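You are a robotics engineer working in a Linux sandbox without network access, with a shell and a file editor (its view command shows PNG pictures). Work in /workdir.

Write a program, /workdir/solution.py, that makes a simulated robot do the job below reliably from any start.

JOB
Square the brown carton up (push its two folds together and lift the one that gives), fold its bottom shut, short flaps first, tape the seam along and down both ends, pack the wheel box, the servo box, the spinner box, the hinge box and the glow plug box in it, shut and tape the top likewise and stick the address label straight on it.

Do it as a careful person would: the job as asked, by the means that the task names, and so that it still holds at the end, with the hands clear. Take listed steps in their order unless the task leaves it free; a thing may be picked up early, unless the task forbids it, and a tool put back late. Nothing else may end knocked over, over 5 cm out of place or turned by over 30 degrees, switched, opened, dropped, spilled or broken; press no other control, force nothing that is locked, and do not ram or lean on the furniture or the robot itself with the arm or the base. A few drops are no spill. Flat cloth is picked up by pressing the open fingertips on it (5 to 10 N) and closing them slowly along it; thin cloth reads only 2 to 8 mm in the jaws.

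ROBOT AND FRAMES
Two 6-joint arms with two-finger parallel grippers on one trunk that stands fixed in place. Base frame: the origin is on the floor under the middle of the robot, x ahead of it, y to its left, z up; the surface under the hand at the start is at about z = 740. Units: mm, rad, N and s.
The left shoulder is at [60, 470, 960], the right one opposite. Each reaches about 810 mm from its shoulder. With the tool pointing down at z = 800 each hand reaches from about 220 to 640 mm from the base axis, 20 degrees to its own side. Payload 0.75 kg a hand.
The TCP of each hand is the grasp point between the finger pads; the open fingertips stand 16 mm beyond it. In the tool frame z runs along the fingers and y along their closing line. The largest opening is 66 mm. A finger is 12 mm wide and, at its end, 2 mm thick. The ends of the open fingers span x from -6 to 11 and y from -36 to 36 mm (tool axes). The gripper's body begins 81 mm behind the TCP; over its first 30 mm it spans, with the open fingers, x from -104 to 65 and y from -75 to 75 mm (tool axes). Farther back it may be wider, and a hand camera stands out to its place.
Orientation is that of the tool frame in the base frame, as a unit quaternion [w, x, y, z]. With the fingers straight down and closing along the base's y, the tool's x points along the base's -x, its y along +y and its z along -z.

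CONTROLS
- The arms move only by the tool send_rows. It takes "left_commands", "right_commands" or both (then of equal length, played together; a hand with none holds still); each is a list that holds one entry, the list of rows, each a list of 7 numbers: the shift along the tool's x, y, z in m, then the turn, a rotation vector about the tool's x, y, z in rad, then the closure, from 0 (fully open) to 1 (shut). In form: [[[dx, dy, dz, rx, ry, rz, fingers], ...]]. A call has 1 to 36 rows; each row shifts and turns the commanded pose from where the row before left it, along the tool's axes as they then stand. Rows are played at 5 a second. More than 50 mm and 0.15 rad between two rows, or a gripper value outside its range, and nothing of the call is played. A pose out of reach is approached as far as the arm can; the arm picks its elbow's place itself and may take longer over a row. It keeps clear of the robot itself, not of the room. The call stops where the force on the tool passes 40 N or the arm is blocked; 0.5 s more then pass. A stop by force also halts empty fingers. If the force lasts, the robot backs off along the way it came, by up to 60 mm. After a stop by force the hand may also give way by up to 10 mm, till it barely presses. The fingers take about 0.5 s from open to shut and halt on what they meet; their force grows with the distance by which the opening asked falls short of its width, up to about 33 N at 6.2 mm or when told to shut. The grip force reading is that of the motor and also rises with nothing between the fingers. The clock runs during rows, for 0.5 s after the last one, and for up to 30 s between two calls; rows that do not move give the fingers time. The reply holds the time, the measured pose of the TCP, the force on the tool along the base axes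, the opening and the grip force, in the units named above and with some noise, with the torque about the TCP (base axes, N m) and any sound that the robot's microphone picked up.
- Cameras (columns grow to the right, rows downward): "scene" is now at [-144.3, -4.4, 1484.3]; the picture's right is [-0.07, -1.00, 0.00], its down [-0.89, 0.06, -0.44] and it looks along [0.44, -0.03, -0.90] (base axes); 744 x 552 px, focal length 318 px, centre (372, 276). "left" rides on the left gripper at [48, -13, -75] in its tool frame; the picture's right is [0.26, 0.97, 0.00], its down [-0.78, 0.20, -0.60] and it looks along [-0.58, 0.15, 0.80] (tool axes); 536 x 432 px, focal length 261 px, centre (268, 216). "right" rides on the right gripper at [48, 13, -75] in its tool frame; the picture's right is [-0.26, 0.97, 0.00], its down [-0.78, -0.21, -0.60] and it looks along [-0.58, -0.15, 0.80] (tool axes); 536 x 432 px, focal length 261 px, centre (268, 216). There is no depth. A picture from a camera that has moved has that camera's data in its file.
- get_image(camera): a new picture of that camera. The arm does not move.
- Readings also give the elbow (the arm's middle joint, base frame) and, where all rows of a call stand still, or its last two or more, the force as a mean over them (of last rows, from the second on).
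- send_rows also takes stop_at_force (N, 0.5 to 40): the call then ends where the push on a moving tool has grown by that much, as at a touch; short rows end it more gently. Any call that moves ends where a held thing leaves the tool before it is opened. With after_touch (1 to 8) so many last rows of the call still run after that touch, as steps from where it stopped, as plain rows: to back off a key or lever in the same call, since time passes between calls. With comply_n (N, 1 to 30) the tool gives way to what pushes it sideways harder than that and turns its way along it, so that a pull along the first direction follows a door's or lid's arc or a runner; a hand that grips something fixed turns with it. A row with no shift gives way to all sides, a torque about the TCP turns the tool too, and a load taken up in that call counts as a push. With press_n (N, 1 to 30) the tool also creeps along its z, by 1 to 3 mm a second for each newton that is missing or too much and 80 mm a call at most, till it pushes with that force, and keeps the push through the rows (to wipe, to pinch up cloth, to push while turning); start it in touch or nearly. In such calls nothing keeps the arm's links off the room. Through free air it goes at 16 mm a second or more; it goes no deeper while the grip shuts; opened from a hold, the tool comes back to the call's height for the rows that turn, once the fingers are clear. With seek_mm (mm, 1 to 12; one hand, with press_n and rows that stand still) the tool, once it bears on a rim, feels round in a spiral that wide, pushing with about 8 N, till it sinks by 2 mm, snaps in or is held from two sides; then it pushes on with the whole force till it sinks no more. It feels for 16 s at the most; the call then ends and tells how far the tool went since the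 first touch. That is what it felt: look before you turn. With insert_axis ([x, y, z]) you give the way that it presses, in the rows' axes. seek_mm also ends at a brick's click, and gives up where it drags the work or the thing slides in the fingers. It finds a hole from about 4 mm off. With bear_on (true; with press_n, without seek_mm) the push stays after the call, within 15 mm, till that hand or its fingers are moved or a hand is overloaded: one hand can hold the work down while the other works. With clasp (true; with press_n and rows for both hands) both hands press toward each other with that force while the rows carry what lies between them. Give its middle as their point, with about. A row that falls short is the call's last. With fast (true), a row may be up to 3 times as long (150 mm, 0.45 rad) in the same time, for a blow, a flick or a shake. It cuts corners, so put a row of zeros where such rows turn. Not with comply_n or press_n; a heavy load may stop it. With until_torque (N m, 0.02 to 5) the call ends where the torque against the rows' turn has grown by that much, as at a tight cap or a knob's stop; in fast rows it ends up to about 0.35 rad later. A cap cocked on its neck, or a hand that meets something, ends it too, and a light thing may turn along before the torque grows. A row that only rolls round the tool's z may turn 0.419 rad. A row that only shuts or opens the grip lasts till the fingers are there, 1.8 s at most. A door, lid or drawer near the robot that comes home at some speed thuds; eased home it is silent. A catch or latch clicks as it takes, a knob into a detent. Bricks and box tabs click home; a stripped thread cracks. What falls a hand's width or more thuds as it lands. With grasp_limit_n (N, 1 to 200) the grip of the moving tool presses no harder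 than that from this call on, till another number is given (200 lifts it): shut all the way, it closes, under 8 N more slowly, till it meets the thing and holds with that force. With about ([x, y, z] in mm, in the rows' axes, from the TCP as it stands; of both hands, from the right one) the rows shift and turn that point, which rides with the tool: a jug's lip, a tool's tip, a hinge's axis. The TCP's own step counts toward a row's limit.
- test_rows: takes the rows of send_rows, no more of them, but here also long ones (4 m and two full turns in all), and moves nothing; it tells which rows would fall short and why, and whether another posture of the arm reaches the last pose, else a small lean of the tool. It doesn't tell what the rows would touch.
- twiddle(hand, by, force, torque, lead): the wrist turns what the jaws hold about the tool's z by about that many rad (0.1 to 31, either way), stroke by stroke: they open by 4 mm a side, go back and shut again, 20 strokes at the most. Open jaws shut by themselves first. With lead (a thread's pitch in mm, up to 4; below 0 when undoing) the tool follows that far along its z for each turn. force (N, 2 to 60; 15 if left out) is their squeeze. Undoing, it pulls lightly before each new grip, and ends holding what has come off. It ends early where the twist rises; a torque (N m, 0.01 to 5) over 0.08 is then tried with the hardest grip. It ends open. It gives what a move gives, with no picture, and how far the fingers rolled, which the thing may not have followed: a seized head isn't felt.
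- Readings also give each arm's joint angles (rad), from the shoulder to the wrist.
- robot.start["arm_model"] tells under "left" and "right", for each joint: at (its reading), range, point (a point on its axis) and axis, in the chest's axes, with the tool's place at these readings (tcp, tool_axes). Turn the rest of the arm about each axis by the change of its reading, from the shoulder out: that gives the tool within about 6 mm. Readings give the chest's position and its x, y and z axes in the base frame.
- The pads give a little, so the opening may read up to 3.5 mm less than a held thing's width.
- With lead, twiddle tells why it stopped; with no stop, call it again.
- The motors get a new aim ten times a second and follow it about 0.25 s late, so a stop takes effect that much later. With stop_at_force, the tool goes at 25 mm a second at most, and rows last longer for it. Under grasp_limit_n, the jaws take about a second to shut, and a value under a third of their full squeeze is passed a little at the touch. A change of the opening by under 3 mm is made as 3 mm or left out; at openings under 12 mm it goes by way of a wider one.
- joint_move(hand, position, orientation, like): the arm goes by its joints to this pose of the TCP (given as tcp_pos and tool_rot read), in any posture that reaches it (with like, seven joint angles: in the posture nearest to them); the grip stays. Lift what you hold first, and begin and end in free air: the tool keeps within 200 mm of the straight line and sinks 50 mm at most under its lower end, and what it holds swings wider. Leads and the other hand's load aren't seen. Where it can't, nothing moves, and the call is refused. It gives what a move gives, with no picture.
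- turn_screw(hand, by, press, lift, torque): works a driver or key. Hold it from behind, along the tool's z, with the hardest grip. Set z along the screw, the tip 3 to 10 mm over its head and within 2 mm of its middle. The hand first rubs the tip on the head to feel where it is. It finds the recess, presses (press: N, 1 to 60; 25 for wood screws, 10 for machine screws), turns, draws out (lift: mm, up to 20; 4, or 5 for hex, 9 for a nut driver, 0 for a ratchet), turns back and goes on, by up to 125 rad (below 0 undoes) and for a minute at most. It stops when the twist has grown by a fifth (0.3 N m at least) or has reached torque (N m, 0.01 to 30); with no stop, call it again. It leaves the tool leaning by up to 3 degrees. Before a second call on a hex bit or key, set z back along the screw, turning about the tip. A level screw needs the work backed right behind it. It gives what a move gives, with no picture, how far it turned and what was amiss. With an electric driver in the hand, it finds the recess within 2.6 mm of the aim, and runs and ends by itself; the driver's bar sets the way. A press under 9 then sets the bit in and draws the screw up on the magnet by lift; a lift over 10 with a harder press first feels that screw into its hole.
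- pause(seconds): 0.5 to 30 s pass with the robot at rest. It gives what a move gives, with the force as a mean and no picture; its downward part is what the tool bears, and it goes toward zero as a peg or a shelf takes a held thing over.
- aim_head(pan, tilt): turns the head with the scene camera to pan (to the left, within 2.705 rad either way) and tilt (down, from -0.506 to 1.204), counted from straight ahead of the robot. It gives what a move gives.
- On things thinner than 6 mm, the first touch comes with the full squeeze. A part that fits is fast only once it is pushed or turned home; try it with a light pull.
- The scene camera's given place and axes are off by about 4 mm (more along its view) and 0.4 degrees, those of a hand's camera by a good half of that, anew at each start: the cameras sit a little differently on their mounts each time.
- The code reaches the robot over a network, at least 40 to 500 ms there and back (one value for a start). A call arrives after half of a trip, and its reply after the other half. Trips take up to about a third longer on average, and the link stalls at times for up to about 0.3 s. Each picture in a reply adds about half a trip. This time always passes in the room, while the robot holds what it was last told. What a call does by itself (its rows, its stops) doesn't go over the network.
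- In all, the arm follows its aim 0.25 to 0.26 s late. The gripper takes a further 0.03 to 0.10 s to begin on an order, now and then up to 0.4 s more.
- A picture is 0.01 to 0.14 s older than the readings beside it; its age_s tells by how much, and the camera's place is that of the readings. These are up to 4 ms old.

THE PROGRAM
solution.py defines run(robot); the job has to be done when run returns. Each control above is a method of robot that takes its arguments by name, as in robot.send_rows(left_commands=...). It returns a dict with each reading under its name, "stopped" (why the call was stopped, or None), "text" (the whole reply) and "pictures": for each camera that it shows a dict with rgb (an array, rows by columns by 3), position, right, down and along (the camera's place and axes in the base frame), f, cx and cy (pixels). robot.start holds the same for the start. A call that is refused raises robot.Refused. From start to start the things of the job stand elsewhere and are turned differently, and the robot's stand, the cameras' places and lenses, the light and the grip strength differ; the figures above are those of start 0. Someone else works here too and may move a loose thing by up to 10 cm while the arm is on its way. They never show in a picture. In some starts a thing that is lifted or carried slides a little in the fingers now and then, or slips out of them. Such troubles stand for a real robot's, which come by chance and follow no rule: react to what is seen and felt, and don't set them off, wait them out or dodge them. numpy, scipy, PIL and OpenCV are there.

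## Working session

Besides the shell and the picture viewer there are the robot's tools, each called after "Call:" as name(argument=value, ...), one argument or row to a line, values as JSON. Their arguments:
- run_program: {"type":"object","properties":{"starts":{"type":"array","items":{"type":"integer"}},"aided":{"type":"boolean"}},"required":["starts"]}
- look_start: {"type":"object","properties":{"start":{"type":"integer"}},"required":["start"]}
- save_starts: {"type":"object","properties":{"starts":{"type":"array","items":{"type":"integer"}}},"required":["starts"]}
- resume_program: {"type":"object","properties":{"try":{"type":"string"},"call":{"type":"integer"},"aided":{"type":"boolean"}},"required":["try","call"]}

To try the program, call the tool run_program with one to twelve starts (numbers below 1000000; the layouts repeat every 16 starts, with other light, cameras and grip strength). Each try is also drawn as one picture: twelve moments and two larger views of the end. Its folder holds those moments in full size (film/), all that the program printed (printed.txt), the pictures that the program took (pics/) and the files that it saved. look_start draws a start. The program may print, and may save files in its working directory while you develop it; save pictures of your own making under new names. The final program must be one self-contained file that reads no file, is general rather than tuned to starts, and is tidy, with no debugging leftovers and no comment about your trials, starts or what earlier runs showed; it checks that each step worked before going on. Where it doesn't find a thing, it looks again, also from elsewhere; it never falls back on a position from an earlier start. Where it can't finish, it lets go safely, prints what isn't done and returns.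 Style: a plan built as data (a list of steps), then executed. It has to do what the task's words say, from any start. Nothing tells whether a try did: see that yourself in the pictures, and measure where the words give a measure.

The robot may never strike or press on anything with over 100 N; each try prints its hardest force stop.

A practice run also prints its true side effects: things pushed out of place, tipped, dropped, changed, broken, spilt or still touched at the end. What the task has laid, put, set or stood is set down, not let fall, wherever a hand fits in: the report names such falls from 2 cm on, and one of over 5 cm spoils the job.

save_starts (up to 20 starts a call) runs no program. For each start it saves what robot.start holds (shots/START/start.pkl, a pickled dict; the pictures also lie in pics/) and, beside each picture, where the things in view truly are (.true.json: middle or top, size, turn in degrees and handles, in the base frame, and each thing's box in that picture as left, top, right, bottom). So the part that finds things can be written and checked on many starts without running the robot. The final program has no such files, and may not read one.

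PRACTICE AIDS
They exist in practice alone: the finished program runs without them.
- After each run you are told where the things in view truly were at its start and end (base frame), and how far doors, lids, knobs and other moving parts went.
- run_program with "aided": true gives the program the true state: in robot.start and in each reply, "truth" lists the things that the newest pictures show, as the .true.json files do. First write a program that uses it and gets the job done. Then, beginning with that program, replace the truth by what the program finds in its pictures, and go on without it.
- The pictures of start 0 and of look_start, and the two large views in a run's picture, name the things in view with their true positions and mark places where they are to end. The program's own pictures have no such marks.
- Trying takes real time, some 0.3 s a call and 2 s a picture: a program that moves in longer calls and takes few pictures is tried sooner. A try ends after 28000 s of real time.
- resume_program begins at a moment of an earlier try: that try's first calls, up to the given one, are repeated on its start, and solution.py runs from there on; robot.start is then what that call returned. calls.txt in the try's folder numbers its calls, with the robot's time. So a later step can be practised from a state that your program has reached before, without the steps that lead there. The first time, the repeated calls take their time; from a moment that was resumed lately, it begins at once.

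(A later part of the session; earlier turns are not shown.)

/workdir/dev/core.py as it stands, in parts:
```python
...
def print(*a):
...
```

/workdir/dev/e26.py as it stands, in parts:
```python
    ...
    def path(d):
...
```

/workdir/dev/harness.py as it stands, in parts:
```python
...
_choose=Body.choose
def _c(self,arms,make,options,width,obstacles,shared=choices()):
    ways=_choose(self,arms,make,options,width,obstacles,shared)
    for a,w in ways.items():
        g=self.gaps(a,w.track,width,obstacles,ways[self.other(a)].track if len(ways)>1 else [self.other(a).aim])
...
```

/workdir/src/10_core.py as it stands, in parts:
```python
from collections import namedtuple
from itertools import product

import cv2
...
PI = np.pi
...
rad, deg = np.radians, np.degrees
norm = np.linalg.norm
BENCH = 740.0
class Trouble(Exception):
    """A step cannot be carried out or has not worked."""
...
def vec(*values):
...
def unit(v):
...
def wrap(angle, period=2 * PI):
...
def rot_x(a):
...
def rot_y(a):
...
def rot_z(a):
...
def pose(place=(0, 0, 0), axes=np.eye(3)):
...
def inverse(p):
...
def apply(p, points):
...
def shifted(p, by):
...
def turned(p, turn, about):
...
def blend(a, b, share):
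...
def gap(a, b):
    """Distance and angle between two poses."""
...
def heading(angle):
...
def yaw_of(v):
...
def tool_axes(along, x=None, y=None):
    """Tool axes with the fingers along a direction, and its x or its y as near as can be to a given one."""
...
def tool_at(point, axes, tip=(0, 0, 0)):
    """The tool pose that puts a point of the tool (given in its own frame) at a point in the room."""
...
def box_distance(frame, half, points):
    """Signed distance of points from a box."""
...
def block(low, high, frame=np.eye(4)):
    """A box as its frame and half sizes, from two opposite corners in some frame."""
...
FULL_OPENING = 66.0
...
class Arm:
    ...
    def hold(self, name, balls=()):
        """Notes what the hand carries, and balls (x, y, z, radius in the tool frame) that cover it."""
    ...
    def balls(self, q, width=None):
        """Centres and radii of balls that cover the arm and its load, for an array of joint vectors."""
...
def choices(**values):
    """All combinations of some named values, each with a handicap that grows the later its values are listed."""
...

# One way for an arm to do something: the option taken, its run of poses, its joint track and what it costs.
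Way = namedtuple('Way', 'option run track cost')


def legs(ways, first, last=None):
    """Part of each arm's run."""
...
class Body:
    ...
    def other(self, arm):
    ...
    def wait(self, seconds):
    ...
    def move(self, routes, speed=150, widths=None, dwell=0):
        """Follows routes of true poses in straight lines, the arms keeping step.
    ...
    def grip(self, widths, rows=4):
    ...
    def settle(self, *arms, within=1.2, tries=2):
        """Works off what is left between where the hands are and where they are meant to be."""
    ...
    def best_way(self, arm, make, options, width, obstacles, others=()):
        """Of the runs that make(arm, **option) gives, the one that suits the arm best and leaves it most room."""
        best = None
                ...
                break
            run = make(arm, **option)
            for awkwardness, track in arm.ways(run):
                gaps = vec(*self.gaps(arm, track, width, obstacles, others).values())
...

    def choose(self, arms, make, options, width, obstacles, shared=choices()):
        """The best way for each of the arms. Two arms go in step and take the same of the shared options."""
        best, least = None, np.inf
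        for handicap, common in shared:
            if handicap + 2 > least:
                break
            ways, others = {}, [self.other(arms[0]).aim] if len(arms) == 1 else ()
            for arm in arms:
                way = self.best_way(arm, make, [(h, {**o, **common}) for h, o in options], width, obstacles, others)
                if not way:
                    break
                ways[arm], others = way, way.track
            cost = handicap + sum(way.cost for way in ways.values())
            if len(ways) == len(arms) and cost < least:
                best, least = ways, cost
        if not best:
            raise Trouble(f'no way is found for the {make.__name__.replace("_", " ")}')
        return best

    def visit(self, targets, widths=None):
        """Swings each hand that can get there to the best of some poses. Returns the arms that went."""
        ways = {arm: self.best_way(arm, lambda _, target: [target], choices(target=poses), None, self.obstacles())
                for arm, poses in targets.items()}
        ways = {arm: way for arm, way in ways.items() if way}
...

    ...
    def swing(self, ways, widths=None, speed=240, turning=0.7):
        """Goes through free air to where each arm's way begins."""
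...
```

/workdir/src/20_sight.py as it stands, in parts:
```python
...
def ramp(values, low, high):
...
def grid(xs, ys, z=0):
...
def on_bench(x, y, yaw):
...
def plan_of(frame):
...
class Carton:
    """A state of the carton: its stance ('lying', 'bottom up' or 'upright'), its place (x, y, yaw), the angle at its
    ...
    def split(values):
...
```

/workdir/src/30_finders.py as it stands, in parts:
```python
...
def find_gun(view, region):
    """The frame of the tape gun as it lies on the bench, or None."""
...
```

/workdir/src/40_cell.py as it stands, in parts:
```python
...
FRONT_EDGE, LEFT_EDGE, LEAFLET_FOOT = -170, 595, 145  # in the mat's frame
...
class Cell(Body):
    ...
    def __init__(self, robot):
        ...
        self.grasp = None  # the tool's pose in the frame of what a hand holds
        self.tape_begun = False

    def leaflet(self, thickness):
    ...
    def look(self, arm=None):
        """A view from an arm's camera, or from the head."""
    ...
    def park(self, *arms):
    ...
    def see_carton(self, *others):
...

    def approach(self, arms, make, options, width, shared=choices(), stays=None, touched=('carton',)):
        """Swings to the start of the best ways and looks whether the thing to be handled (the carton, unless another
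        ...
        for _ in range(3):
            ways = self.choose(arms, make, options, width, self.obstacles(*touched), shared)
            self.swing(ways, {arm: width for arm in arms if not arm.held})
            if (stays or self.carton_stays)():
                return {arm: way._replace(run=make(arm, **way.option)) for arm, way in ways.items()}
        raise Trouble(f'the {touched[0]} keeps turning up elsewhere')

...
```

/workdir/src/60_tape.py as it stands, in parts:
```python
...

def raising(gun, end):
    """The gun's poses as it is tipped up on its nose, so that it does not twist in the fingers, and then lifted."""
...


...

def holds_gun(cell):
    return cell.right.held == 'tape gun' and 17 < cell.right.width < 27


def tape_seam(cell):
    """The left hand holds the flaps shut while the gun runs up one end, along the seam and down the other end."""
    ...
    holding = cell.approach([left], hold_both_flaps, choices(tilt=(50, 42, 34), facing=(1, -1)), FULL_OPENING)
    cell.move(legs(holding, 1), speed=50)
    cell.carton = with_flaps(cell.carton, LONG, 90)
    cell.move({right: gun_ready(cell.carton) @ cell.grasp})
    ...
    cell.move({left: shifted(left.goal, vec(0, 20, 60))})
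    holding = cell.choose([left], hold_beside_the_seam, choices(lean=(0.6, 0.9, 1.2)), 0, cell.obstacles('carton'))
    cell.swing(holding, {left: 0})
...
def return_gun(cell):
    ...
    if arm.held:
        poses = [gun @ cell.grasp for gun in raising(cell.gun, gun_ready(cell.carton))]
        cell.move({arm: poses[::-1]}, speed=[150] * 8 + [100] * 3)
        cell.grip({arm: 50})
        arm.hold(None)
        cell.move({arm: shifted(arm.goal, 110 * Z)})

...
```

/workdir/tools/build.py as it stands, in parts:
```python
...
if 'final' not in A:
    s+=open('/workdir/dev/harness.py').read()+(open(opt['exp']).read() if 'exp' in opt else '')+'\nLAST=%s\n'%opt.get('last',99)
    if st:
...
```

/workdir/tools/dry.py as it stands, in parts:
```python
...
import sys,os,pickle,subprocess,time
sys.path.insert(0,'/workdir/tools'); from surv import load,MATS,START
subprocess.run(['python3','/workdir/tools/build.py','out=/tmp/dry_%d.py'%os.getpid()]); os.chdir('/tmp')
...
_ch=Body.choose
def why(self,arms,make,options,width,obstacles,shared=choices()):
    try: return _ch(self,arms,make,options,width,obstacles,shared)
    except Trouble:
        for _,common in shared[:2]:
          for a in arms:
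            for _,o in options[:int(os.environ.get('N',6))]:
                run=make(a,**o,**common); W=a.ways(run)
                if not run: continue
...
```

View /workdir/v/a.png

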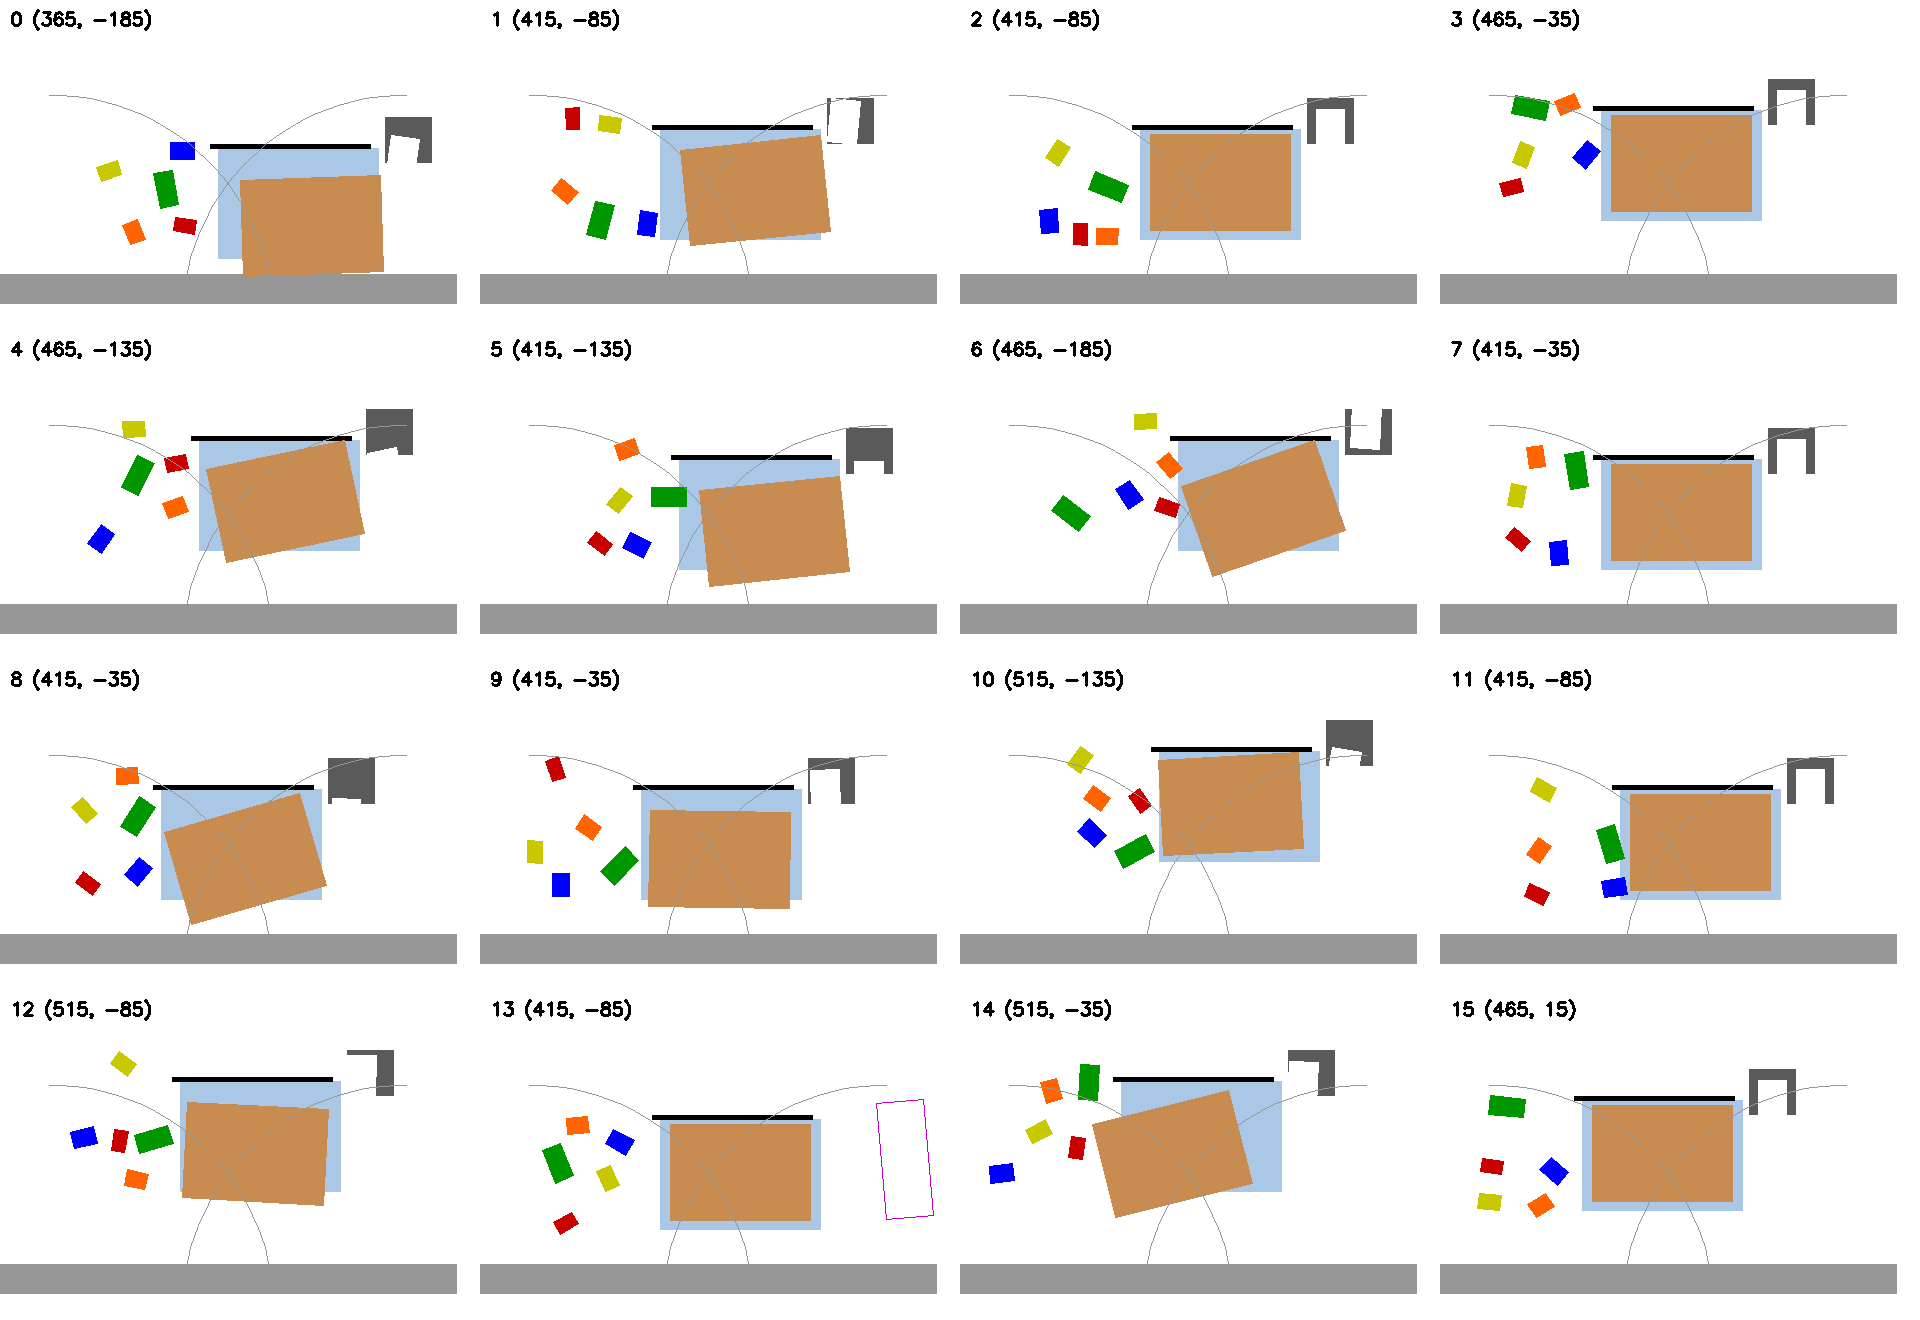

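```bash
cd /workdir; python3 - <<'E'
import re
def sub(f,*pairs):
    s=open(f).read()
    for a,b in zip(pairs[::2],pairs[1::2]):
        assert s.count(a)==1,(f,a,s.count(a)); s=s.replace(a,b)
    open(f,'w').write(s)
sub('src/10_core.py',
"from collections import namedtuple\n","from collections import namedtuple\nfrom copy import copy\n",
'''# One way for an arm to do something: the option taken, its run of poses, its joint track and what it costs.
Way = namedtuple('Way', 'option run track cost')
''','''# Something that one hand does, or two in step. make(cell, arm, **option) gives a hand's run of poses; two hands take
# the same of the shared options. On their way the hands keep clear of all that they are not meant to touch.
Motion = namedtuple('Motion', 'make sides width touched shared options')
# One way for an arm to make a motion: the option taken, its run of poses, its joint track and what it costs.
Way = namedtuple('Way', 'option run track cost')
BOTH = 'left right'


def motion(sides, width, touched=('carton',), shared=choices(), **options):
    return lambda make: Motion(make, sides.split(), width, touched, shared, choices(**options))
''',
'''        """Of the runs that make(arm, **option) gives, the one that suits the arm best and leaves it most room."""''',
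'''        """Of the runs that the options give, the one that suits the arm best and leaves it most room."""''',
"            run = make(arm, **option)\n","            run = make(self, arm, **option)\n",
'''    def choose(self, arms, make, options, width, obstacles, shared=choices()):
        """The best way for each of the arms. Two arms go in step and take the same of the shared options."""
        best, least = None, np.inf
        for handicap, common in shared:
            if handicap + 2 > least:
                break
            ways, others = {}, [self.other(arms[0]).aim] if len(arms) == 1 else ()
            for arm in arms:
                way = self.best_way(arm, make, [(h, {**o, **common}) for h, o in options], width, obstacles, others)
                if not way:
                    break
                ways[arm], others = way, way.track
            cost = handicap + sum(way.cost for way in ways.values())
            if len(ways) == len(arms) and cost < least:
                best, least = ways, cost
        if not best:
            raise Trouble(f'no way is found for the {make.__name__.replace("_", " ")}')
        return best
''','''    def weigh(self, action, **details):
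        """The least cost at which a motion can be made, and each arm's way in it."""
        arms, obstacles = [getattr(self, side) for side in action.sides], self.obstacles(*action.touched)
        least, best = np.inf, None
        for handicap, common in action.shared:
            if handicap + 2 > least:
                break
            ways, others = {}, [self.other(arms[0]).aim] if len(arms) == 1 else ()
            for arm in arms:
                options = [(rank, {**option, **common, **details}) for rank, option in action.options]
                way = self.best_way(arm, action.make, options, action.width, obstacles, others)
                if not way:
                    break
                ways[arm], others = way, way.track
            cost = handicap + sum(way.cost for way in ways.values())
            if len(ways) == len(arms) and cost < least:
                least, best = cost, ways
        return least, best

    def choose(self, action, **details):
        ways = self.weigh(action, **details)[1]
        if not ways:
            raise Trouble(f'no way is found for the {action.make.__name__.replace("_", " ")}')
        return ways

    def supposing(self, **changes):
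        """A copy to plan with, in which some things are otherwise."""
        supposed = copy(self)
        vars(supposed).update(changes)
        return supposed
''',
"lambda _, target: [target], choices(target=poses), None, self.obstacles())\n","lambda *_, target: [target], choices(target=poses), None, self.obstacles())\n")
sub('src/40_cell.py',
"        self.tape_begun = False\n","        self.taping_place = self.packing_place = None\n        self.tape_begun = False\n",
"def approach(self, arms, make, options, width, shared=choices(), stays=None, touched=('carton',)):","def approach(self, action, stays=None, **details):",
'''            ways = self.choose(arms, make, options, width, self.obstacles(*touched), shared)
            self.swing(ways, {arm: width for arm in arms if not arm.held})
''','''            ways = self.choose(action, **details)
            self.swing(ways, {arm: action.width for arm in ways if not arm.held})
''',"run=make(arm, **way.option)","run=action.make(self, arm, **way.option)","{touched[0]}","{action.touched[0]}")
sub('dev/harness.py',
'''def _c(self,arms,make,options,width,obstacles,shared=choices()):
    ways=_choose(self,arms,make,options,width,obstacles,shared)
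''','''def _c(self,action,**details):
    ways=_choose(self,action,**details); width,obstacles,make=action.width,self.obstacles(*action.touched),action.make
''')
sub('tools/dry.py','''def why(self,arms,make,options,width,obstacles,shared=choices()):
    try: return _ch(self,arms,make,options,width,obstacles,shared)
    except Trouble:
''','''def why(self,action,**det):
    try: return _ch(self,action,**det)
    except Trouble:
        make,sides,width,touched,shared,options=action; arms=[getattr(self,k) for k in sides]; obstacles=self.obstacles(*touched)
''',"run=make(a,**o,**common)","run=make(self,a,**o,**common,**det)")
open('tools/ed.py','w').write('''def sub(f,*pairs):
    f='/workdir/'+f; s=open(f).read()
    for a,b in zip(pairs[::2],pairs[1::2]):
        assert s.count(a)==1,(f,a,s.count(a)); s=s.replace(a,b)
    open(f,'w').write(s)
''')
E
cat > src/50_carton.py <<'E'
# ---------------------------------------------------------------- squaring the carton up

TIP = vec(2.5, 0, 17)  # the middle of the shut fingertips in the tool frame

# The angle at the left fold, how far the tips press in, the share of the sideways shift, the speed.
OPENING = [(2, -8, 0, 40), (2, -8, 0, 40), (2, 18, 0, 25), (2, 18, 0, 25), (17, 16, 0, 40), (17, 16, 0, 40),
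           (25, 10, 0, 80), (35, 5, 0.15, 80), (45, 3, 0.35, 80), (60, 2, 0.7, 80), (75, 2, 1, 80), (90, 2, 1, 80)]
# Card springs back, so it is then bent on past square by raising the left fold about the bottom right one.
OVERBENDING = [0, 10, 20, 30, 40, 46]


def opening_keys(carton):
    start = deg(carton.corner)
    return OPENING if start < 8 else [(start, -8, 0, 40), (start, 6, 0, 30)] + [k for k in OPENING if k[0] > start + 5]


@motion(BOTH, 0, shared=choices(offset=(0, -18, 18, -34, 34)), facing=(1, -1), skew=(0, -15, 15))
def push_on_the_folds(cell, arm, offset, skew, facing, level=0):
    """The shut hands feel for the bench beside the folds, push the folds together, raise the right one and bend the
    carton on. The level corrects a hand's height."""
    carton = cell.carton
    frame = carton.base @ pose((0, (WIDTH * np.cos(carton.corner) - LENGTH) / 2, 0))
    shift = np.clip(apply(frame, LENGTH / 2 * Y)[1] - max(-85, cell.mat[1, 3] - 70), -50, 110)

    def tip(left, right):
        y, z, tilt = left if arm is cell.left else right
        along = rot_z(rad(skew)) @ vec(0, arm.sign * np.sin(rad(tilt)), -np.cos(rad(tilt)))
        return frame @ tool_at(vec(offset, y, z + level), tool_axes(along, x=facing * heading(rad(skew))),
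                               TIP + 2 * arm.sign * facing * Y)

    def opened(angle, press, share):
        fold = vec(-share * shift - WIDTH * np.cos(rad(angle)), CARD + WIDTH * np.sin(rad(angle)))
        push = press * unit(vec(LENGTH - share * shift, CARD) - fold) + (0, 2 * (angle < 20))
        return tip((LENGTH - share * shift - press, np.interp(angle, (17, 30, 45), (1.5, 5, 9)),
                    np.interp(angle, (60, 90), (31, 43))), (*(fold + push), np.interp(angle, (45, 90), (40, 55))))

    def bent(angle, out=0, up=0):
        return tip((LENGTH * np.cos(rad(angle)) + 1.5 + out - shift, LENGTH * np.sin(rad(angle)) + 17.5 + up,
                    np.interp(angle, (0, 20), (45, 60))), (-1.5 - out - shift, WIDTH + 4.5 + 0.6 * up, 60))

    side, rise = -WIDTH * np.cos(carton.corner) - 12, WIDTH * np.sin(carton.corner)
    heights = ((60, 60), (-4, -4), (7, 16)) if carton.corner < rad(8) else [(z, z + rise) for z in (60, 7, 7)]
    run = [tip((LENGTH + 12, left, 31), (side, right, 40)) for left, right in heights]
    run += [opened(*key[:3]) for key in opening_keys(carton)]
    run += [bent(angle) for angle in OVERBENDING + OVERBENDING[-2:0:-1]]
    return run + [bent(2, 3, -4), bent(0, 20, 6), bent(0, 50, 46)]


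def square_up(cell):
    ways, runs = cell.approach(push_on_the_folds), {}
    cell.move(legs(ways, 1, 2), speed=60, dwell=2)
    for arm, way in ways.items():
        touch = apply(arm.at, TIP + 2 * arm.sign * way.option['facing'] * Y)[2] - BENCH - 2.2
        level = np.clip(touch, -6, 8) if cell.carton.corner < rad(8) else 0
        runs[arm] = push_on_the_folds.make(cell, arm, **way.option, level=level)
    speeds = [60] + [key[3] for key in opening_keys(cell.carton)] + [50, 50, 50, 70, 70, 70]
    middle = np.mean([apply(run[-2], TIP) for run in runs.values()], 0)
    middle -= ways[cell.left].option['offset'] * cell.carton.base[:3, 0]
    cell.move({arm: run[2:2 + len(speeds)] for arm, run in runs.items()}, speeds)
    cell.carton = Carton('lying', (*middle[:2], cell.carton.plan[2]), rad(86))
    cell.wait(16)
    cell.move({arm: run[2 + len(speeds):] for arm, run in runs.items()}, speed=85)


def is_squared(cell):
    return cell.see_carton(*(cell.carton.but(corner=corner) for corner in (1.1, 0.7, 0.35, FLAT))).corner > rad(78)


@motion('right', 0, facing=(1, -1), tilt=(0, -12), turn=(0, 90))
def nudge_of_the_flat_carton(cell, _, offset, travel, facing, tilt, turn):
    axes = tool_axes(np.tan(rad(tilt)) * Y - Z, x=facing * heading(rad(turn)))
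    edge = -(LENGTH + WIDTH) / 2 - 2 - 7 * bool(turn)
    return [cell.carton.base @ tool_at(vec(offset, edge + y, z), axes, TIP)
            for y, z in ((-12, 70), (-12, 4), (travel, 4), (travel - 10, 70))]


def nudged(carton, offset, travel):
    """The flat carton after a push on its right edge, some way from the middle."""
    share = travel / (offset ** 2 + 120 ** 2)
    return carton.but(plan=plan_of(carton.base @ pose(120 ** 2 * share * Y, rot_z(offset * share))))


def needed_nudge(cell):
    """The push that gives both hands room at the flat carton's folds, or None if they have it."""
    def cost(nudge):
        supposed = cell.supposing(boxes={}, carton=nudged(cell.carton, **nudge))
        return supposed.weigh(push_on_the_folds)[0] + nudge['travel'] / 15 + 40 * max(0, -supposed.carton.plan[2] - 0.05)

    if cell.carton.corner > FLAT or cost({'offset': 0, 'travel': 0}) < 22:
        return None
    return min((nudge for _, nudge in choices(offset=(-90, -45, 0), travel=(40, 70, 100))), key=cost)


def nudge_carton(cell, nudge):
    ways = cell.approach(nudge_of_the_flat_carton, **nudge)
    cell.move(legs(ways, 1, 2), speed=80)
    cell.settle(cell.right)
    cell.move(legs(ways, 2), speed=[50, 120])
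    cell.carton = nudged(cell.carton, **nudge)
    cell.park()
    cell.see_carton()


# ---------------------------------------------------------------- moving the carton

@motion('right', 44, tilt=(15, 25, 35), lag=(10, 17), swerve=(20, 10, 30), facing=(1, -1))
def lift_by_the_flap(cell, _, tilt, lag, swerve, facing):
    """The hand pinches the upper flap at the lying carton's mouth and tips it up about its far lower edge."""
    carton, place = cell.carton, cell.taping_place
    side = WIDTH / 2 * heading(carton.corner)
    edge, pinch = side + vec(0, CARD, -126), -side + vec(10, -CARD / 2, 110)
    first, last = apply(carton.frame, edge), apply(carton.but(stance='bottom up', plan=place).frame, edge)
    room = cell.mat[0, 3] + LEAFLET_FOOT - first[0]

    def raised(angle, lift):
        share = ramp(angle, np.interp(room, (20, 70), (8, 28)), 85)
        yaw = rot_z(carton.plan[2] + share * (place[2] - PI / 2 - carton.plan[2]))
        held = tool_at(first + share * (last - first) + lift * Z, yaw @ rot_y(rad(angle)) @ LYING, edge)
        hand = yaw @ rot_y(rad(np.clip(angle, tilt, 90 - lag)))
        return pose(apply(held, pinch), hand @ tool_axes(heading(rad(swerve)), y=facing * Z))

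    grasp, end = raised(0, 0), raised(90, 0)
    return ([shifted(grasp, -50 * grasp[:3, 2]), grasp] + [raised(angle, 10) for angle in range(15, 91, 15)]
            + [end, shifted(end, -45 * end[:3, 2])])


def stand_up(cell):
    if cell.carton.stance != 'lying':
        return shift_carton(cell, cell.taping_place)
    arm, ways = cell.right, cell.approach(lift_by_the_flap)
    cell.move(legs(ways, 1, 2), speed=80)
    cell.grip({arm: 0})
    if not 1 < arm.width < 6:
        raise Trouble('the fingers have missed the flap')
    cell.move(legs(ways, 2, -1), speed=[150] * 6 + [50])
    cell.carton = cell.carton.but(stance='bottom up', plan=cell.taping_place, flaps=(0, 0, 0, 0))
    cell.grip({arm: 36})
    cell.move(legs(ways, -1))


def stands_at(cell, place):
    return norm(cell.carton.plan[:2] - place[:2]) < 22 and abs(wrap(cell.carton.plan[2] - place[2])) < rad(9)


def is_stood_up(cell):
    fallen = cell.carton.but(stance='lying', plan=cell.carton.plan - (0, 0, PI / 2))
    return cell.see_carton(fallen).stance != 'lying' and stands_at(cell, cell.taping_place)


@motion(BOTH, 40, facing=(1, -1), lean=(0, 15, 30, -15))
def carry_by_the_flaps(cell, arm, place, facing, lean):
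    """Both hands pinch the upright short flaps and slide the carton to a place."""
    def pinch(frame, up=0):
        axes = rot_z(cell.carton.corner - PI / 2) @ tool_axes(-Z - np.tan(rad(lean)) * Y, y=facing * X)
        return frame @ pose((-arm.sign * (LENGTH + CARD) / 2, 0, 108 + up), axes)

    first, last = cell.carton.frame, cell.carton.but(plan=place).frame
    return ([pinch(first, 55), pinch(first)] + [pinch(blend(first, last, k / 4), 4) for k in range(5)]
            + [pinch(last), pinch(last, 55)])


def shift_carton(cell, place):
    ways = cell.approach(carry_by_the_flaps, place=place)
    cell.move(legs(ways, 1, 2), speed=100)
    cell.grip(dict.fromkeys(cell.arms, 0))
    if not all(1 < arm.width < 6 for arm in cell.arms):
        raise Trouble('the fingers have missed a flap')
    cell.move(legs(ways, 2, -1), speed=80)
    cell.carton = cell.carton.but(plan=place)
    cell.grip(dict.fromkeys(cell.arms, 30))
    cell.move(legs(ways, -1))


def bring_to_taping(cell):
    shift_carton(cell, cell.taping_place)


def is_at_taping(cell):
    cell.see_carton()
    return stands_at(cell, cell.taping_place)


# The share of the way, the roll, the height of the grip, the hands' tilt, how far they press, the speed.
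TURNING = [(0, 0, 152, 33, -45, 0), (0, 0, 108, 33, -8, 100), (0, 0, 108, 33, 10, 30), (0, 0, 108, 33, 10, 30),
           (0.1, 0, 170, 25, 10, 100), (0.2, 20, 200, 20, 10, 100), (0.3, 50, 205, 12, 10, 120),
           (0.4, 90, 205, 0, 10, 120), (0.5, 130, 205, -12, 10, 120), (0.7, 160, 200, -22, 10, 120),
           (0.9, 180, 160, -28, 10, 120), (1, 180, 108, -33, 10, 100), (1, 180, 80, -33, 10, 40),
           (1, 180, 80, -33, -12, 30)]
DIAGONAL = np.arctan2(WIDTH / 2 + CARD, LENGTH / 2 + CARD)


@motion(BOTH, FULL_OPENING, shared=choices(direction=(1, -1)), steeper=(0, 6, 12))
def roll_over(cell, arm, direction, steeper):
    """Open fingers take two opposite corners between them, and roll the carton over about that diagonal."""
    first, last = cell.carton.plan - (0, 0, DIAGONAL), cell.packing_place + (0, 0, DIAGONAL)
    out, run = -arm.sign * X, []
    for share, roll, height, tilt, press, _ in TURNING:
        frame = on_bench(*(first + share * (last - first))) @ pose(height * Z, rot_x(direction * rad(roll)))
        axes = tool_axes(-Z * np.tan(rad(tilt + steeper * (share == 0))) - out, x=Z)
        run.append(frame @ tool_at((107.4 - press) * out - arm.sign * 12.4 * Y, axes,
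                                   TIP + np.interp(tilt, (-10, 10), (-8.5, 8.5)) * X))
    return run + [shifted(run[-1], -70 * run[-1][:3, 2])]


def turn_over(cell):
    if cell.carton.stance == 'upright':
        return shift_carton(cell, cell.packing_place)
    cell.move(legs(cell.approach(roll_over), 1), speed=[key[5] for key in TURNING[1:]] + [80])
    cell.carton = Carton('upright', cell.packing_place, PI - cell.carton.corner)


def is_upright(cell):
    unturned = Carton('bottom up', cell.taping_place, flaps=[PI / 2] * 4)
    return cell.see_carton(unturned).stance == 'upright' and stands_at(cell, cell.packing_place)


# ---------------------------------------------------------------- the flaps

SHORT, LONG = [1, 3], [0, 2]

# The flap's angle, the tips' distance from its crease, the hand's outward tilt, the tips' distance from its face.
FIRST_FOLD = [(0, 95, 35, 30), (0, 60, 35, 22), (0, 60, 35, 0), (15, 60, 35, 0), (30, 58, 35, 0), (60, 50, 30, 0),
              (90, 40, 25, 0), (115, 34, 20, 0), (135, 30, 18, 0), (90, 40, 25, 0), (45, 75, 25, 45)]
DEEP_FOLD = [(55, 60, 20, 60), (75, 58, 20, 3), (90, 55, 17, 0), (110, 55, 16, 0), (130, 55, 13, 0),
             (145, 55, 8, 0), (160, 55, 3, 0), (172, 55, 0, 0)]


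def on_flap(out, angle, radius, off=0):
    """A point off a flap's outer face in the carton's frame, given the side it is on and its fold in degrees."""
    hinge = out * (LENGTH / 2, WIDTH / 2, 0) + (SHORT_HINGE if out[0] else LONG_HINGE) * Z
    c, s = np.cos(rad(angle)), np.sin(rad(angle))
    return hinge + radius * (c * Z - s * out) + (CARD + off) * (c * out + s * Z)


def leading_edge(tilt, angle, facing):
    """The edge of the fingertips that meets a flap which is folded by an angle, with the hand tilted outward."""
    return TIP + 8.5 * facing * np.interp(tilt + angle, (80, 100), (1, -1)) * X


def with_flaps(carton, which, angle):
    flaps = carton.flaps.copy()
    flaps[which] = rad(angle)
    return carton.but(flaps=flaps)


@motion(BOTH, FULL_OPENING, facing=(1, -1), ease=(0, 6, 12), lean=(0, 10, 20))
def first_fold(cell, arm, facing, ease, lean):
    out = -arm.sign * X
    return [cell.carton.frame @ tool_at(
        on_flap(out, angle, radius, off),
        rot_x(-rad(lean) * ramp(angle, 90, 15)) @ tool_axes(-Z - np.tan(rad(tilt - ease)) * out, x=-facing * out),
        leading_edge(tilt - ease, angle, facing)) for angle, radius, tilt, off in FIRST_FOLD]


@motion(BOTH, 0, side=(1, -1))
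def deep_fold(cell, arm, deepest, side):
    out = -arm.sign * X
    return [cell.carton.frame @ tool_at(on_flap(out, min(angle, deepest), radius, off) + 25 * side * Y,
                                        tool_axes(0.4 * side * Y - Z - np.tan(rad(tilt)) * out, x=-side * Y),
                                        TIP + 8.5 * X) for angle, radius, tilt, off in DEEP_FOLD]


def fold_short_flaps(cell, deepest, hold):
    """Folds the short flaps in, and so far down into the carton that they spring back no higher than level."""
    if cell.carton.flaps[SHORT].min() < rad(40):
        ways = cell.approach(first_fold)
        cell.move(legs(ways, 1, 3), speed=100)
        cell.move(legs(ways, 3), speed=[45] * 6 + [80, 120])
        cell.carton = with_flaps(cell.carton, SHORT, 53)
        cell.see_carton()
    ways = cell.approach(deep_fold, deepest=deepest)
    cell.move(legs(ways, 1), speed=[80] * 5 + [40] * 2)
    cell.wait(hold)
    cell.carton = with_flaps(cell.carton, SHORT, 92)
    cell.move({arm: way.run[-2::-1] for arm, way in ways.items()}, speed=90)


def short_flaps_are_in(cell, *_):
    return cell.see_carton().flaps[SHORT].min() > rad(75)


@motion(BOTH, 0, facing=(1, -1), tilt=(3, 10, 18), lean=(0, -10, -20))
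def long_fold(cell, arm, facing, tilt, lean):
    out = arm.sign * Y
    start = min(deg(cell.carton.flaps[0 if arm is cell.right else 2]), 30)
    keys = [(start, 100, 30), (start, 62, 20)]
    keys += [(start + share * (60 - start), 60 - 8 * share, 0) for share in (0, 0.25, 0.5, 0.75, 1)]
    keys += [(80, 48, 0), (97, 48, 0), (45, 55, 15), (20, 100, 25)]
    tilt, lean = (40 - tilt, lean) if arm is cell.right else (22 - tilt / 2, 45 + lean)
    axes = tool_axes(-Z - np.tan(rad(tilt)) * out - np.tan(rad(lean)) * X, x=-facing * out)
    return [cell.carton.frame @ tool_at(on_flap(out, *key), axes, leading_edge(tilt, key[0], facing)) for key in keys]


def fold_long_flaps(cell):
    ways = cell.approach(long_fold)
    cell.move(legs(ways, 1, -2), speed=[100, 60] + [50] * 4 + [40] * 2, dwell=8)
    cell.carton = with_flaps(cell.carton, LONG, 46)
    cell.move(legs(ways, -2), speed=[80, 120])


def long_flaps_are_in(cell):
    return cell.see_carton().flaps[LONG].min() > rad(30)


@motion(BOTH, 0, lean=(28, 22, 34, 40))
def push_outward(cell, arm, lean):
    out = -arm.sign * Y
    keys = [(0, 115, 22), (0, 58, 22), (0, 58, 4), (20, 58, 3), (40, 58, 2), (60, 58, 0), (80, 58, 0), (95, 58, 0),
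            (95, 58, 0), (95, 58, 0), (70, 58, 0), (45, 62, 10), (15, 125, 10)]
    return [cell.carton.frame @ tool_at(
        on_flap(out, -angle, radius, -CARD - off),
        tool_axes(arm.sign * np.tan(rad(lean)) * X - Z - np.interp(angle, (60, 120), (0.16, 0)) * out, x=arm.sign * X),
        TIP) for angle, radius, off in keys]


def spread_long_flaps(cell):
    """Bends the long flaps outward, to make room for a hand in the carton."""
    cell.move(legs(cell.approach(push_outward), 1), speed=[80] * 6 + [40] * 3 + [100] * 3)
    cell.carton = with_flaps(cell.carton, LONG, -50)


def long_flaps_are_out(cell):
    return cell.see_carton(with_flaps(cell.carton, LONG, -10)).flaps[LONG].max() < rad(-36)
E
python3 - <<'E'
import sys; sys.path.insert(0,'/workdir/tools'); from ed import sub
s=open('/workdir/src/60_tape.py').read()
a,b=s.index('def raising('),s.index('def holds_gun')
s=s[:a]+'''def raising(cell, roll, swivel):
    """The gun's poses as it is tipped up on its nose, so that it does not twist in the fingers, and then lifted.
    A little roll and swivel at the outset lead the wrist past its limits."""
    end, yaw, nose = gun_ready(cell.carton), yaw_of(cell.gun[:3, 0]), apply(cell.gun, NOSE)
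    poses = [tool_at(nose - 54 * share * heading(yaw),
                     rot_z(yaw + share * rad(swivel)) @ rot_y(share * PI / 4) @ rot_x(rad(roll) * (1 - share ** 2)), NOSE)
             for share in np.linspace(0, 1, 4)]
    yaw += rad(swivel)
    first, last, turn = apply(poses[-1], HELD_AT), apply(end, HELD_AT), (yaw_of(end[:3, 2]) - yaw) % (2 * PI)
    for share, dip, rise in ((0, 53, 0.3), (0.15, 58, 0.6), (0.3, 65, 0.9), (0.45, 70, 1), (0.6, 75, 1), (0.8, 85, 1),
                             (1, 90, 1)):
        place = first + (last - first) * (share ** 1.5, share ** 1.5, rise)
        poses.append(tool_at(place, rot_z(yaw + share * turn) @ rot_y(rad(dip)), HELD_AT))
    return poses


def gun_grasp(tilt):
    return tool_at(HELD_AT - 19 * Z, tool_axes((np.sin(rad(tilt)), 0, -np.cos(rad(tilt))), y=-Y), 17 * Z)


@motion('right', 50, ('gun handle', 'gun head', 'carton'), tilt=(30, 37, 23), roll=(0, 5, 9), swivel=(10, 30))
def work_with_the_gun(cell, _, tilt, roll, swivel):
    """From where the hand looks at the gun, where it grasps it, how it lifts it, and a sketch of the taping."""
    keys = UP_THE_END[1::4] + ONTO_THE_TOP[::4] + ALONG_THE_SEAM[3::3] + DOWN_THE_END[1::4] + CUTTING[2:]
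    run = [gun @ gun_grasp(tilt) for gun in raising(cell, roll, swivel) + strip(cell.carton, keys)]
    return [shifted(run[0], run[0][:3, :3] @ rot_y(rad(turn)) @ (0, 0, -far)) for turn, far in ((8, 135), (20, 70))] + run


def take_gun(cell):
    arm = cell.right

    def gun_stays():
        before = cell.gun
        cell.gun = find_gun(cell.look(arm), (before @ pose(ROLL_MIDDLE), (120, 120)))
        if cell.gun is None:
            cell.gun = before
            cell.see_gun()
        distance, angle = gap(before, cell.gun)
        return distance < 20 and angle < 0.15

    cell.see_gun()
    way = cell.approach(work_with_the_gun, gun_stays)[arm]
    cell.move({arm: way.run[1]})
    cell.settle(arm)
    cell.move({arm: way.run[2]}, speed=90, dwell=1)
    cell.grip({arm: 0})
    if not 17 < arm.width < 27:
        raise Trouble('the fingers have missed the handle')
    cell.grasp, cell.way_back = gun_grasp(way.option['tilt']), way.run[12::-1]
    arm.hold('tape gun', np.c_[apply(inverse(cell.grasp), GUN_BALLS[:, :3]), GUN_BALLS[:, 3]])
    cell.move({arm: way.run[3:13]}, speed=[100] * 3 + [150] * 7)


'''+s[b:]
a,b=s.index('def tape_seam('),s.index('    cell.move(legs(holding, 1), speed=50)\n    cell.carton')
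s=s[:a]+'''@motion('left', FULL_OPENING, tilt=(50, 42, 34), facing=(1, -1))
def hold_on_both_flaps(cell, _, tilt, facing):
    axes = tool_axes(-Z - np.tan(rad(tilt)) * X, y=facing * Y)
    return [cell.carton.frame @ tool_at(vec(55, 0, z), axes, TIP + 8.5 * facing * X) for z in (124, 99, 36)]


@motion('left', 0, lean=(0.6, 0.9, 1.2))
def hold_beside_the_seam(cell, _, lean):
    axes = tool_axes((-lean, 1, -1), x=Y)
    return [cell.carton.frame @ tool_at(vec(30, -56, z), axes, TIP - 8.5 * X) for z in (100, 34)]


def tape_seam(cell):
    """The left hand holds the flaps shut while the gun runs up one end, along the seam and down the other end."""
    left, right = cell.arms

    def roll(keys, speed=35):
        cell.move({right: [gun @ cell.grasp for gun in strip(cell.carton, keys)]}, speed)

    holding = cell.approach(hold_on_both_flaps)
'''+s[b:]
open('/workdir/src/60_tape.py','w').write(s)
sub('src/60_tape.py',"cell.choose([left], hold_beside_the_seam, choices(lean=(0.6, 0.9, 1.2)), 0, cell.obstacles('carton'))","cell.choose(hold_beside_the_seam)",
'''        poses = [gun @ cell.grasp for gun in raising(cell.gun, gun_ready(cell.carton))]
        cell.move({arm: poses[::-1]}, speed=[150] * 8 + [100] * 3)
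''','''        cell.move({arm: cell.way_back[:-2]}, speed=[150] * 8 + [100] * 3)
''',"cell.move({arm: shifted(arm.goal, 110 * Z)})","cell.move({arm: cell.way_back[-2:]})")
sub('src/40_cell.py',"        self.taping_place = self","        self.way_back = None  # the poses by which the tape gun is put back\n        self.taping_place = self")
E
cat > src/70_boxes.py <<'E'
# ---------------------------------------------------------------- the boxes

# Where each box goes: along the seam, and on which side of it. The tall ones stay clear of the short flaps' sweep.
SLOTS = {'wheel box': (64, 1), 'servo box': (3, 1), 'spinner box': (8, -1), 'hinge box': (-62, 1),
         'glow plug box': (-62, -1)}


def across(lie, quarter):
    return lie[1 - quarter % 2]


def box_grasp(lie, quarter=0, pitch=17, skew=0, roll=0):
    """The tool's pose in a box's frame: turned by some quarters, pitched about the closing line, and askew."""
    lowest = 3.5 + 8.5 * np.sin(rad(pitch)) + (across(lie, quarter) / 2 + 10) * np.sin(rad(abs(roll)))
    height = max(lie[2] - 20, lowest)
    ahead = 10 if lie[0] > 80 else (lie[2] - height) / 2 * np.tan(rad(pitch - 17))
    axes = rot_z(rad(skew)) @ rot_x(rad(roll)) @ tool_axes((-np.sin(rad(pitch)), 0, -np.cos(rad(pitch))), x=X)
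    return pose(axes=rot_z(quarter * PI / 2)) @ tool_at(vec(-ahead, 0, height), axes, TIP)


@motion('left', 60, quarter=(0, 2))
def grasp_of_a_box(cell, _, name, **grasp):
    """From where the hand looks at a box, where it grasps it, and the box lifted over its neighbours."""
    frame, lie = cell.boxes[name]
    if across(lie, grasp['quarter']) + 7 * bool(grasp.get('skew')) > 59:
        return []
    at = frame @ box_grasp(lie, **grasp)
    return [shifted(at, -85 * at[:3, 2]), shifted(at, -40 * at[:3, 2]), at, shifted(at, 50 * Z)]


@motion('left', 60, quarter=(0, 2, 1, 3), pitch=(17, 30, 40), skew=(0, 18, -18), roll=(0, 14, -14))
def carrying_aside(cell, arm, name, spot, quarter, pitch, skew, roll):
    lie = cell.boxes[name][1]
    run = grasp_of_a_box.make(cell, arm, name, quarter=quarter, pitch=pitch, skew=skew, roll=roll)
    down = spot @ shifted(box_grasp(lie, quarter, pitch), np.sin(rad(abs(roll))) * across(lie, quarter) / 2 * Z)
    return run and run + [shifted(down, 50 * Z), down, shifted(down, -70 * down[:3, 2])]


@motion('left', 50, ('carton', 'bench'))
def lowering_into_the_carton(cell, _, name, lie):
    along, side = SLOTS[name]
    base, lean = cell.carton.base, np.sign(along) * rad(15) * (abs(along) > 30)
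    slot = base @ pose((along, side * (21 if lie[0] > 80 else 35), 7 if lean else 5), rot_z(-side * PI / 2))
    slot = turned(slot, -lean * base[:3, 1], apply(base, (along - np.sign(along) * lie[1] / 2, 0, 7)))
    down = slot @ box_grasp(lie)
    return [base @ pose((0.3 * along, 15, 222), tool_axes(-Z, x=-side * Y)), shifted(down, -85 * down[:3, 2]),
            shifted(down, -40 * down[:3, 2]), down]


def at_box(cell, action, name):
    """A motion as it applies to one box."""
    return action._replace(width=cell.boxes[name][1][1] + 16, touched=(name,))


def can_be_packed_from(cell, name, frame):
    """Whether the hand can take a box that lies there in the way that packing needs."""
    packing = Carton('upright', cell.packing_place, flaps=rad([-50, 0, -50, 0]))
    supposed = cell.supposing(boxes={**cell.boxes, name: (frame, cell.boxes[name][1])},
                              carton=cell.carton if cell.carton.stance == 'upright' else packing)
    return supposed.weigh(at_box(cell, grasp_of_a_box, name), name=name)[0] < 13


def pick_box(cell, action, name):
    """Grasps a box in the best way of a motion that begins with its grasp. Returns that way."""
    arm = cell.left

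    def box_stays():
        before, lie = cell.boxes[name]
        found = cell.box_in(cell.look(arm), name, (before, (130, 130)))
        if found and np.array_equal(found[1], lie):
            cell.boxes[name] = found
        else:
            cell.see_box(name)
        frame, now = cell.boxes[name]
        turn = wrap(plan_of(frame)[2] - plan_of(before)[2], PI)
        cell.boxes[name] = on_bench(*frame[:2, 3], plan_of(before)[2] + turn), now
        return norm(frame[:2, 3] - before[:2, 3]) < 14 and abs(turn) < 0.2 and np.array_equal(now, lie)

    way = cell.approach(at_box(cell, action, name), box_stays, name=name)[arm]
    width = across(cell.boxes[name][1], way.option['quarter'])
    cell.move({arm: way.run[1]}, widths={arm: width + 20})
    cell.settle(arm)
    cell.move({arm: way.run[2]}, speed=60, dwell=1)
    cell.grip({arm: 0})
    if abs(arm.width + 2 - width) > 5:
        raise Trouble(f'the fingers have missed the {name}')
    return way


def set_down(cell, width):
    """Opens the fingers a little, after making sure that the box is still between them."""
    arm = cell.left
    name, held = arm.held, abs(arm.width + 2 - width) < 5
    cell.grip({arm: width + 7})
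    arm.hold(None)
    if not held:
        raise Trouble(f'the {name} has left the fingers on the way')


def room_needed(cell, carton):
    """Balls (centres, radii) that cover where the carton will stand, and where the left hand goes to square it up."""
    taping, packing = on_bench(*cell.taping_place), on_bench(*cell.packing_place)
    centres = np.vstack([apply(taping, [(0, 0, 20)]), apply(packing, grid((-55, 0, 55), (-20, 20), 20))])
    radii = vec(160, *[105] * 6)
    if carton.stance == 'lying':
        track = cell.supposing(boxes={}, carton=carton).choose(push_on_the_folds)[cell.left].track
        hand, sizes = cell.left.balls(track, 0)
        edge = apply(carton.base, grid(np.linspace(-110, 110, 9), [(LENGTH + WIDTH) / 2 - 15], 10))
        centres, radii = np.vstack([centres, edge, *hand]), np.r_[radii, [28] * 9, np.tile(sizes + 8, len(hand))]
    return centres, radii


def is_clear(cell, name, frame, room):
    lie = cell.boxes[name][1]
    gaps = box_distance(*block(lie * (-0.5, -0.5, 0), lie * (0.5, 0.5, 1), frame), room[0]) - room[1]
    return gaps.min() > 0 and can_be_packed_from(cell, name, frame)


def free_spots(cell, name, room, count=5):
    """The nearest frames to which a box can be moved."""
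    (frame, lie), shoulder = cell.boxes[name], cell.left.shoulder
    places = apply(cell.mat, grid(np.arange(FRONT_EDGE + 45, 160, 22), np.arange(LEFT_EDGE - 45, 200, -22), 10))
    reach = norm((places - shoulder)[:, :2], axis=1)
    gaps = np.min([box_distance(*box, places) for box in cell.obstacles('bench', name).values()], axis=0)
    usable = (reach > 230) & (reach < 540) & (gaps > lie[1] / 2 + 30) & (gaps > lie[0] / 2 + 12)
    effort = norm(places - frame[:3, 3], axis=1) + 3 * np.maximum(0, lie[0] / 2 + 40 - gaps)
    spots = []
    for place in places[usable][np.argsort(effort[usable])]:
        spot = on_bench(*place[:2], plan_of(frame)[2] + yaw_of(place - shoulder) - yaw_of(frame[:3, 3] - shoulder))
        if all(gap(spot, other)[0] > 40 for other in spots) and is_clear(cell, name, shifted(spot, -12 * Y), room):
            spots.append(spot)
        if len(spots) == count:
            break
    return spots


def move_aside(cell, name, room):
    arm = cell.left
    way = pick_box(cell, carrying_aside._replace(shared=choices(spot=free_spots(cell, name, room))), name)
    lie = cell.boxes[name][1]
    arm.hold(name)
    cell.move({arm: way.run[3:6]}, speed=[100, 150, 60], dwell=1)
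    set_down(cell, across(lie, way.option['quarter']))
    cell.boxes[name] = way.option['spot'], lie
    cell.move({arm: way.run[6]})


def make_room(cell):
    """Moves aside the boxes that are in the way of the carton, or that lie too far off to be packed from there,
    and the flat carton if a hand has no room beside it."""
    nudge = needed_nudge(cell)
    room = room_needed(cell, nudged(cell.carton, **nudge) if nudge else cell.carton)
    for name in sorted(cell.boxes, key=lambda name: cell.boxes[name][0][1, 3]):
        if not is_clear(cell, name, cell.boxes[name][0], room):
            move_aside(cell, name, room)
    if nudge:
        nudge_carton(cell, nudge)


def has_room(cell):
    cell.park()
    view = cell.look()
    for name in cell.boxes:
        cell.see_box(name, view)
    if needed_nudge(cell):
        return False
    centres, radii = room_needed(cell, cell.carton)
    return all(is_clear(cell, name, frame, (centres, radii - 8)) for name, (frame, _) in cell.boxes.items())


def pack(cell, name):
    arm = cell.left
    cell.park(cell.right)
    if not can_be_packed_from(cell, name, cell.boxes[name][0]):
        move_aside(cell, name, room_needed(cell, cell.carton))
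    way = pick_box(cell, grasp_of_a_box, name)
    lie = cell.boxes.pop(name)[1]
    arm.hold(name, [(0, 0, 20, norm(lie[:2]) / 2)])
    cell.move({arm: shifted(way.run[2], 120 * Z)})
    cell.see_carton()
    way = cell.approach(lowering_into_the_carton, name=name, lie=lie)[arm]
    cell.move({arm: way.run[1:]}, speed=[150, 120, 50], dwell=1)
    set_down(cell, lie[1])
    cell.move({arm: way.run[2::-1]})


def is_packed(cell, name):
    """Whether the box was set down in the carton; if not, it is found again."""
    if name in cell.boxes:
        cell.see_box(name)
    return name not in cell.boxes
E
cat > tools/scan.py <<'E'
import sys; sys.path.insert(0,'/workdir/tools')
from dry import *
for n in map(int,sys.argv[1:]):
    c=layout(n); m=c.mat[:2,3]; print('####',n,m,'label',c.label[:2,3]); x=np.clip(355,m[0]-85,m[0]-20); c.packing_place=vec(x,470-np.sqrt(540**2-(x-60)**2),rad(67))
    x0=np.clip(380,m[0]-75,m[0]-20)
    for x,az in((x0,135),(x0,127),(x0-15,135)):
      for y in(-150,-120,-90,-60,-30):
        p=vec(x,y,rad(az)); d=c.supposing(boxes={},taping_place=p,carton=Carton('bottom up',p)); u=d.supposing(carton=Carton('upright',p)); k=d.supposing(carton=Carton('upright',c.packing_place))
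        l=d.supposing(carton=Carton('lying',(c.carton.plan[0],max(-85,m[1]-70),c.carton.plan[2]),rad(86)))
        r=[l.weigh(lift_by_the_flap)[0],d.weigh(first_fold)[0],d.weigh(deep_fold,deepest=172)[0],d.weigh(long_fold)[0],d.weigh(work_with_the_gun)[0],u.weigh(work_with_the_gun)[0],d.weigh(roll_over)[0],k.weigh(carry_by_the_flaps,place=p)[0]]
        print(x,y,az,' '.join('%4.0f'%v for v in r),' sum %.0f'%sum(r),flush=True)
E
cd tools; time (python3 scan.py 0 8 14 > /tmp/a.txt 2>&1 & python3 scan.py 2 15 10 > /tmp/b.txt 2>&1; wait); paste /tmp/a.txt /tmp/b.txt | column -t -s$'\t'
```

```text
real	0m36.919s
user	1m11.157s
sys	0m0.403s
bash: column: command not found
```

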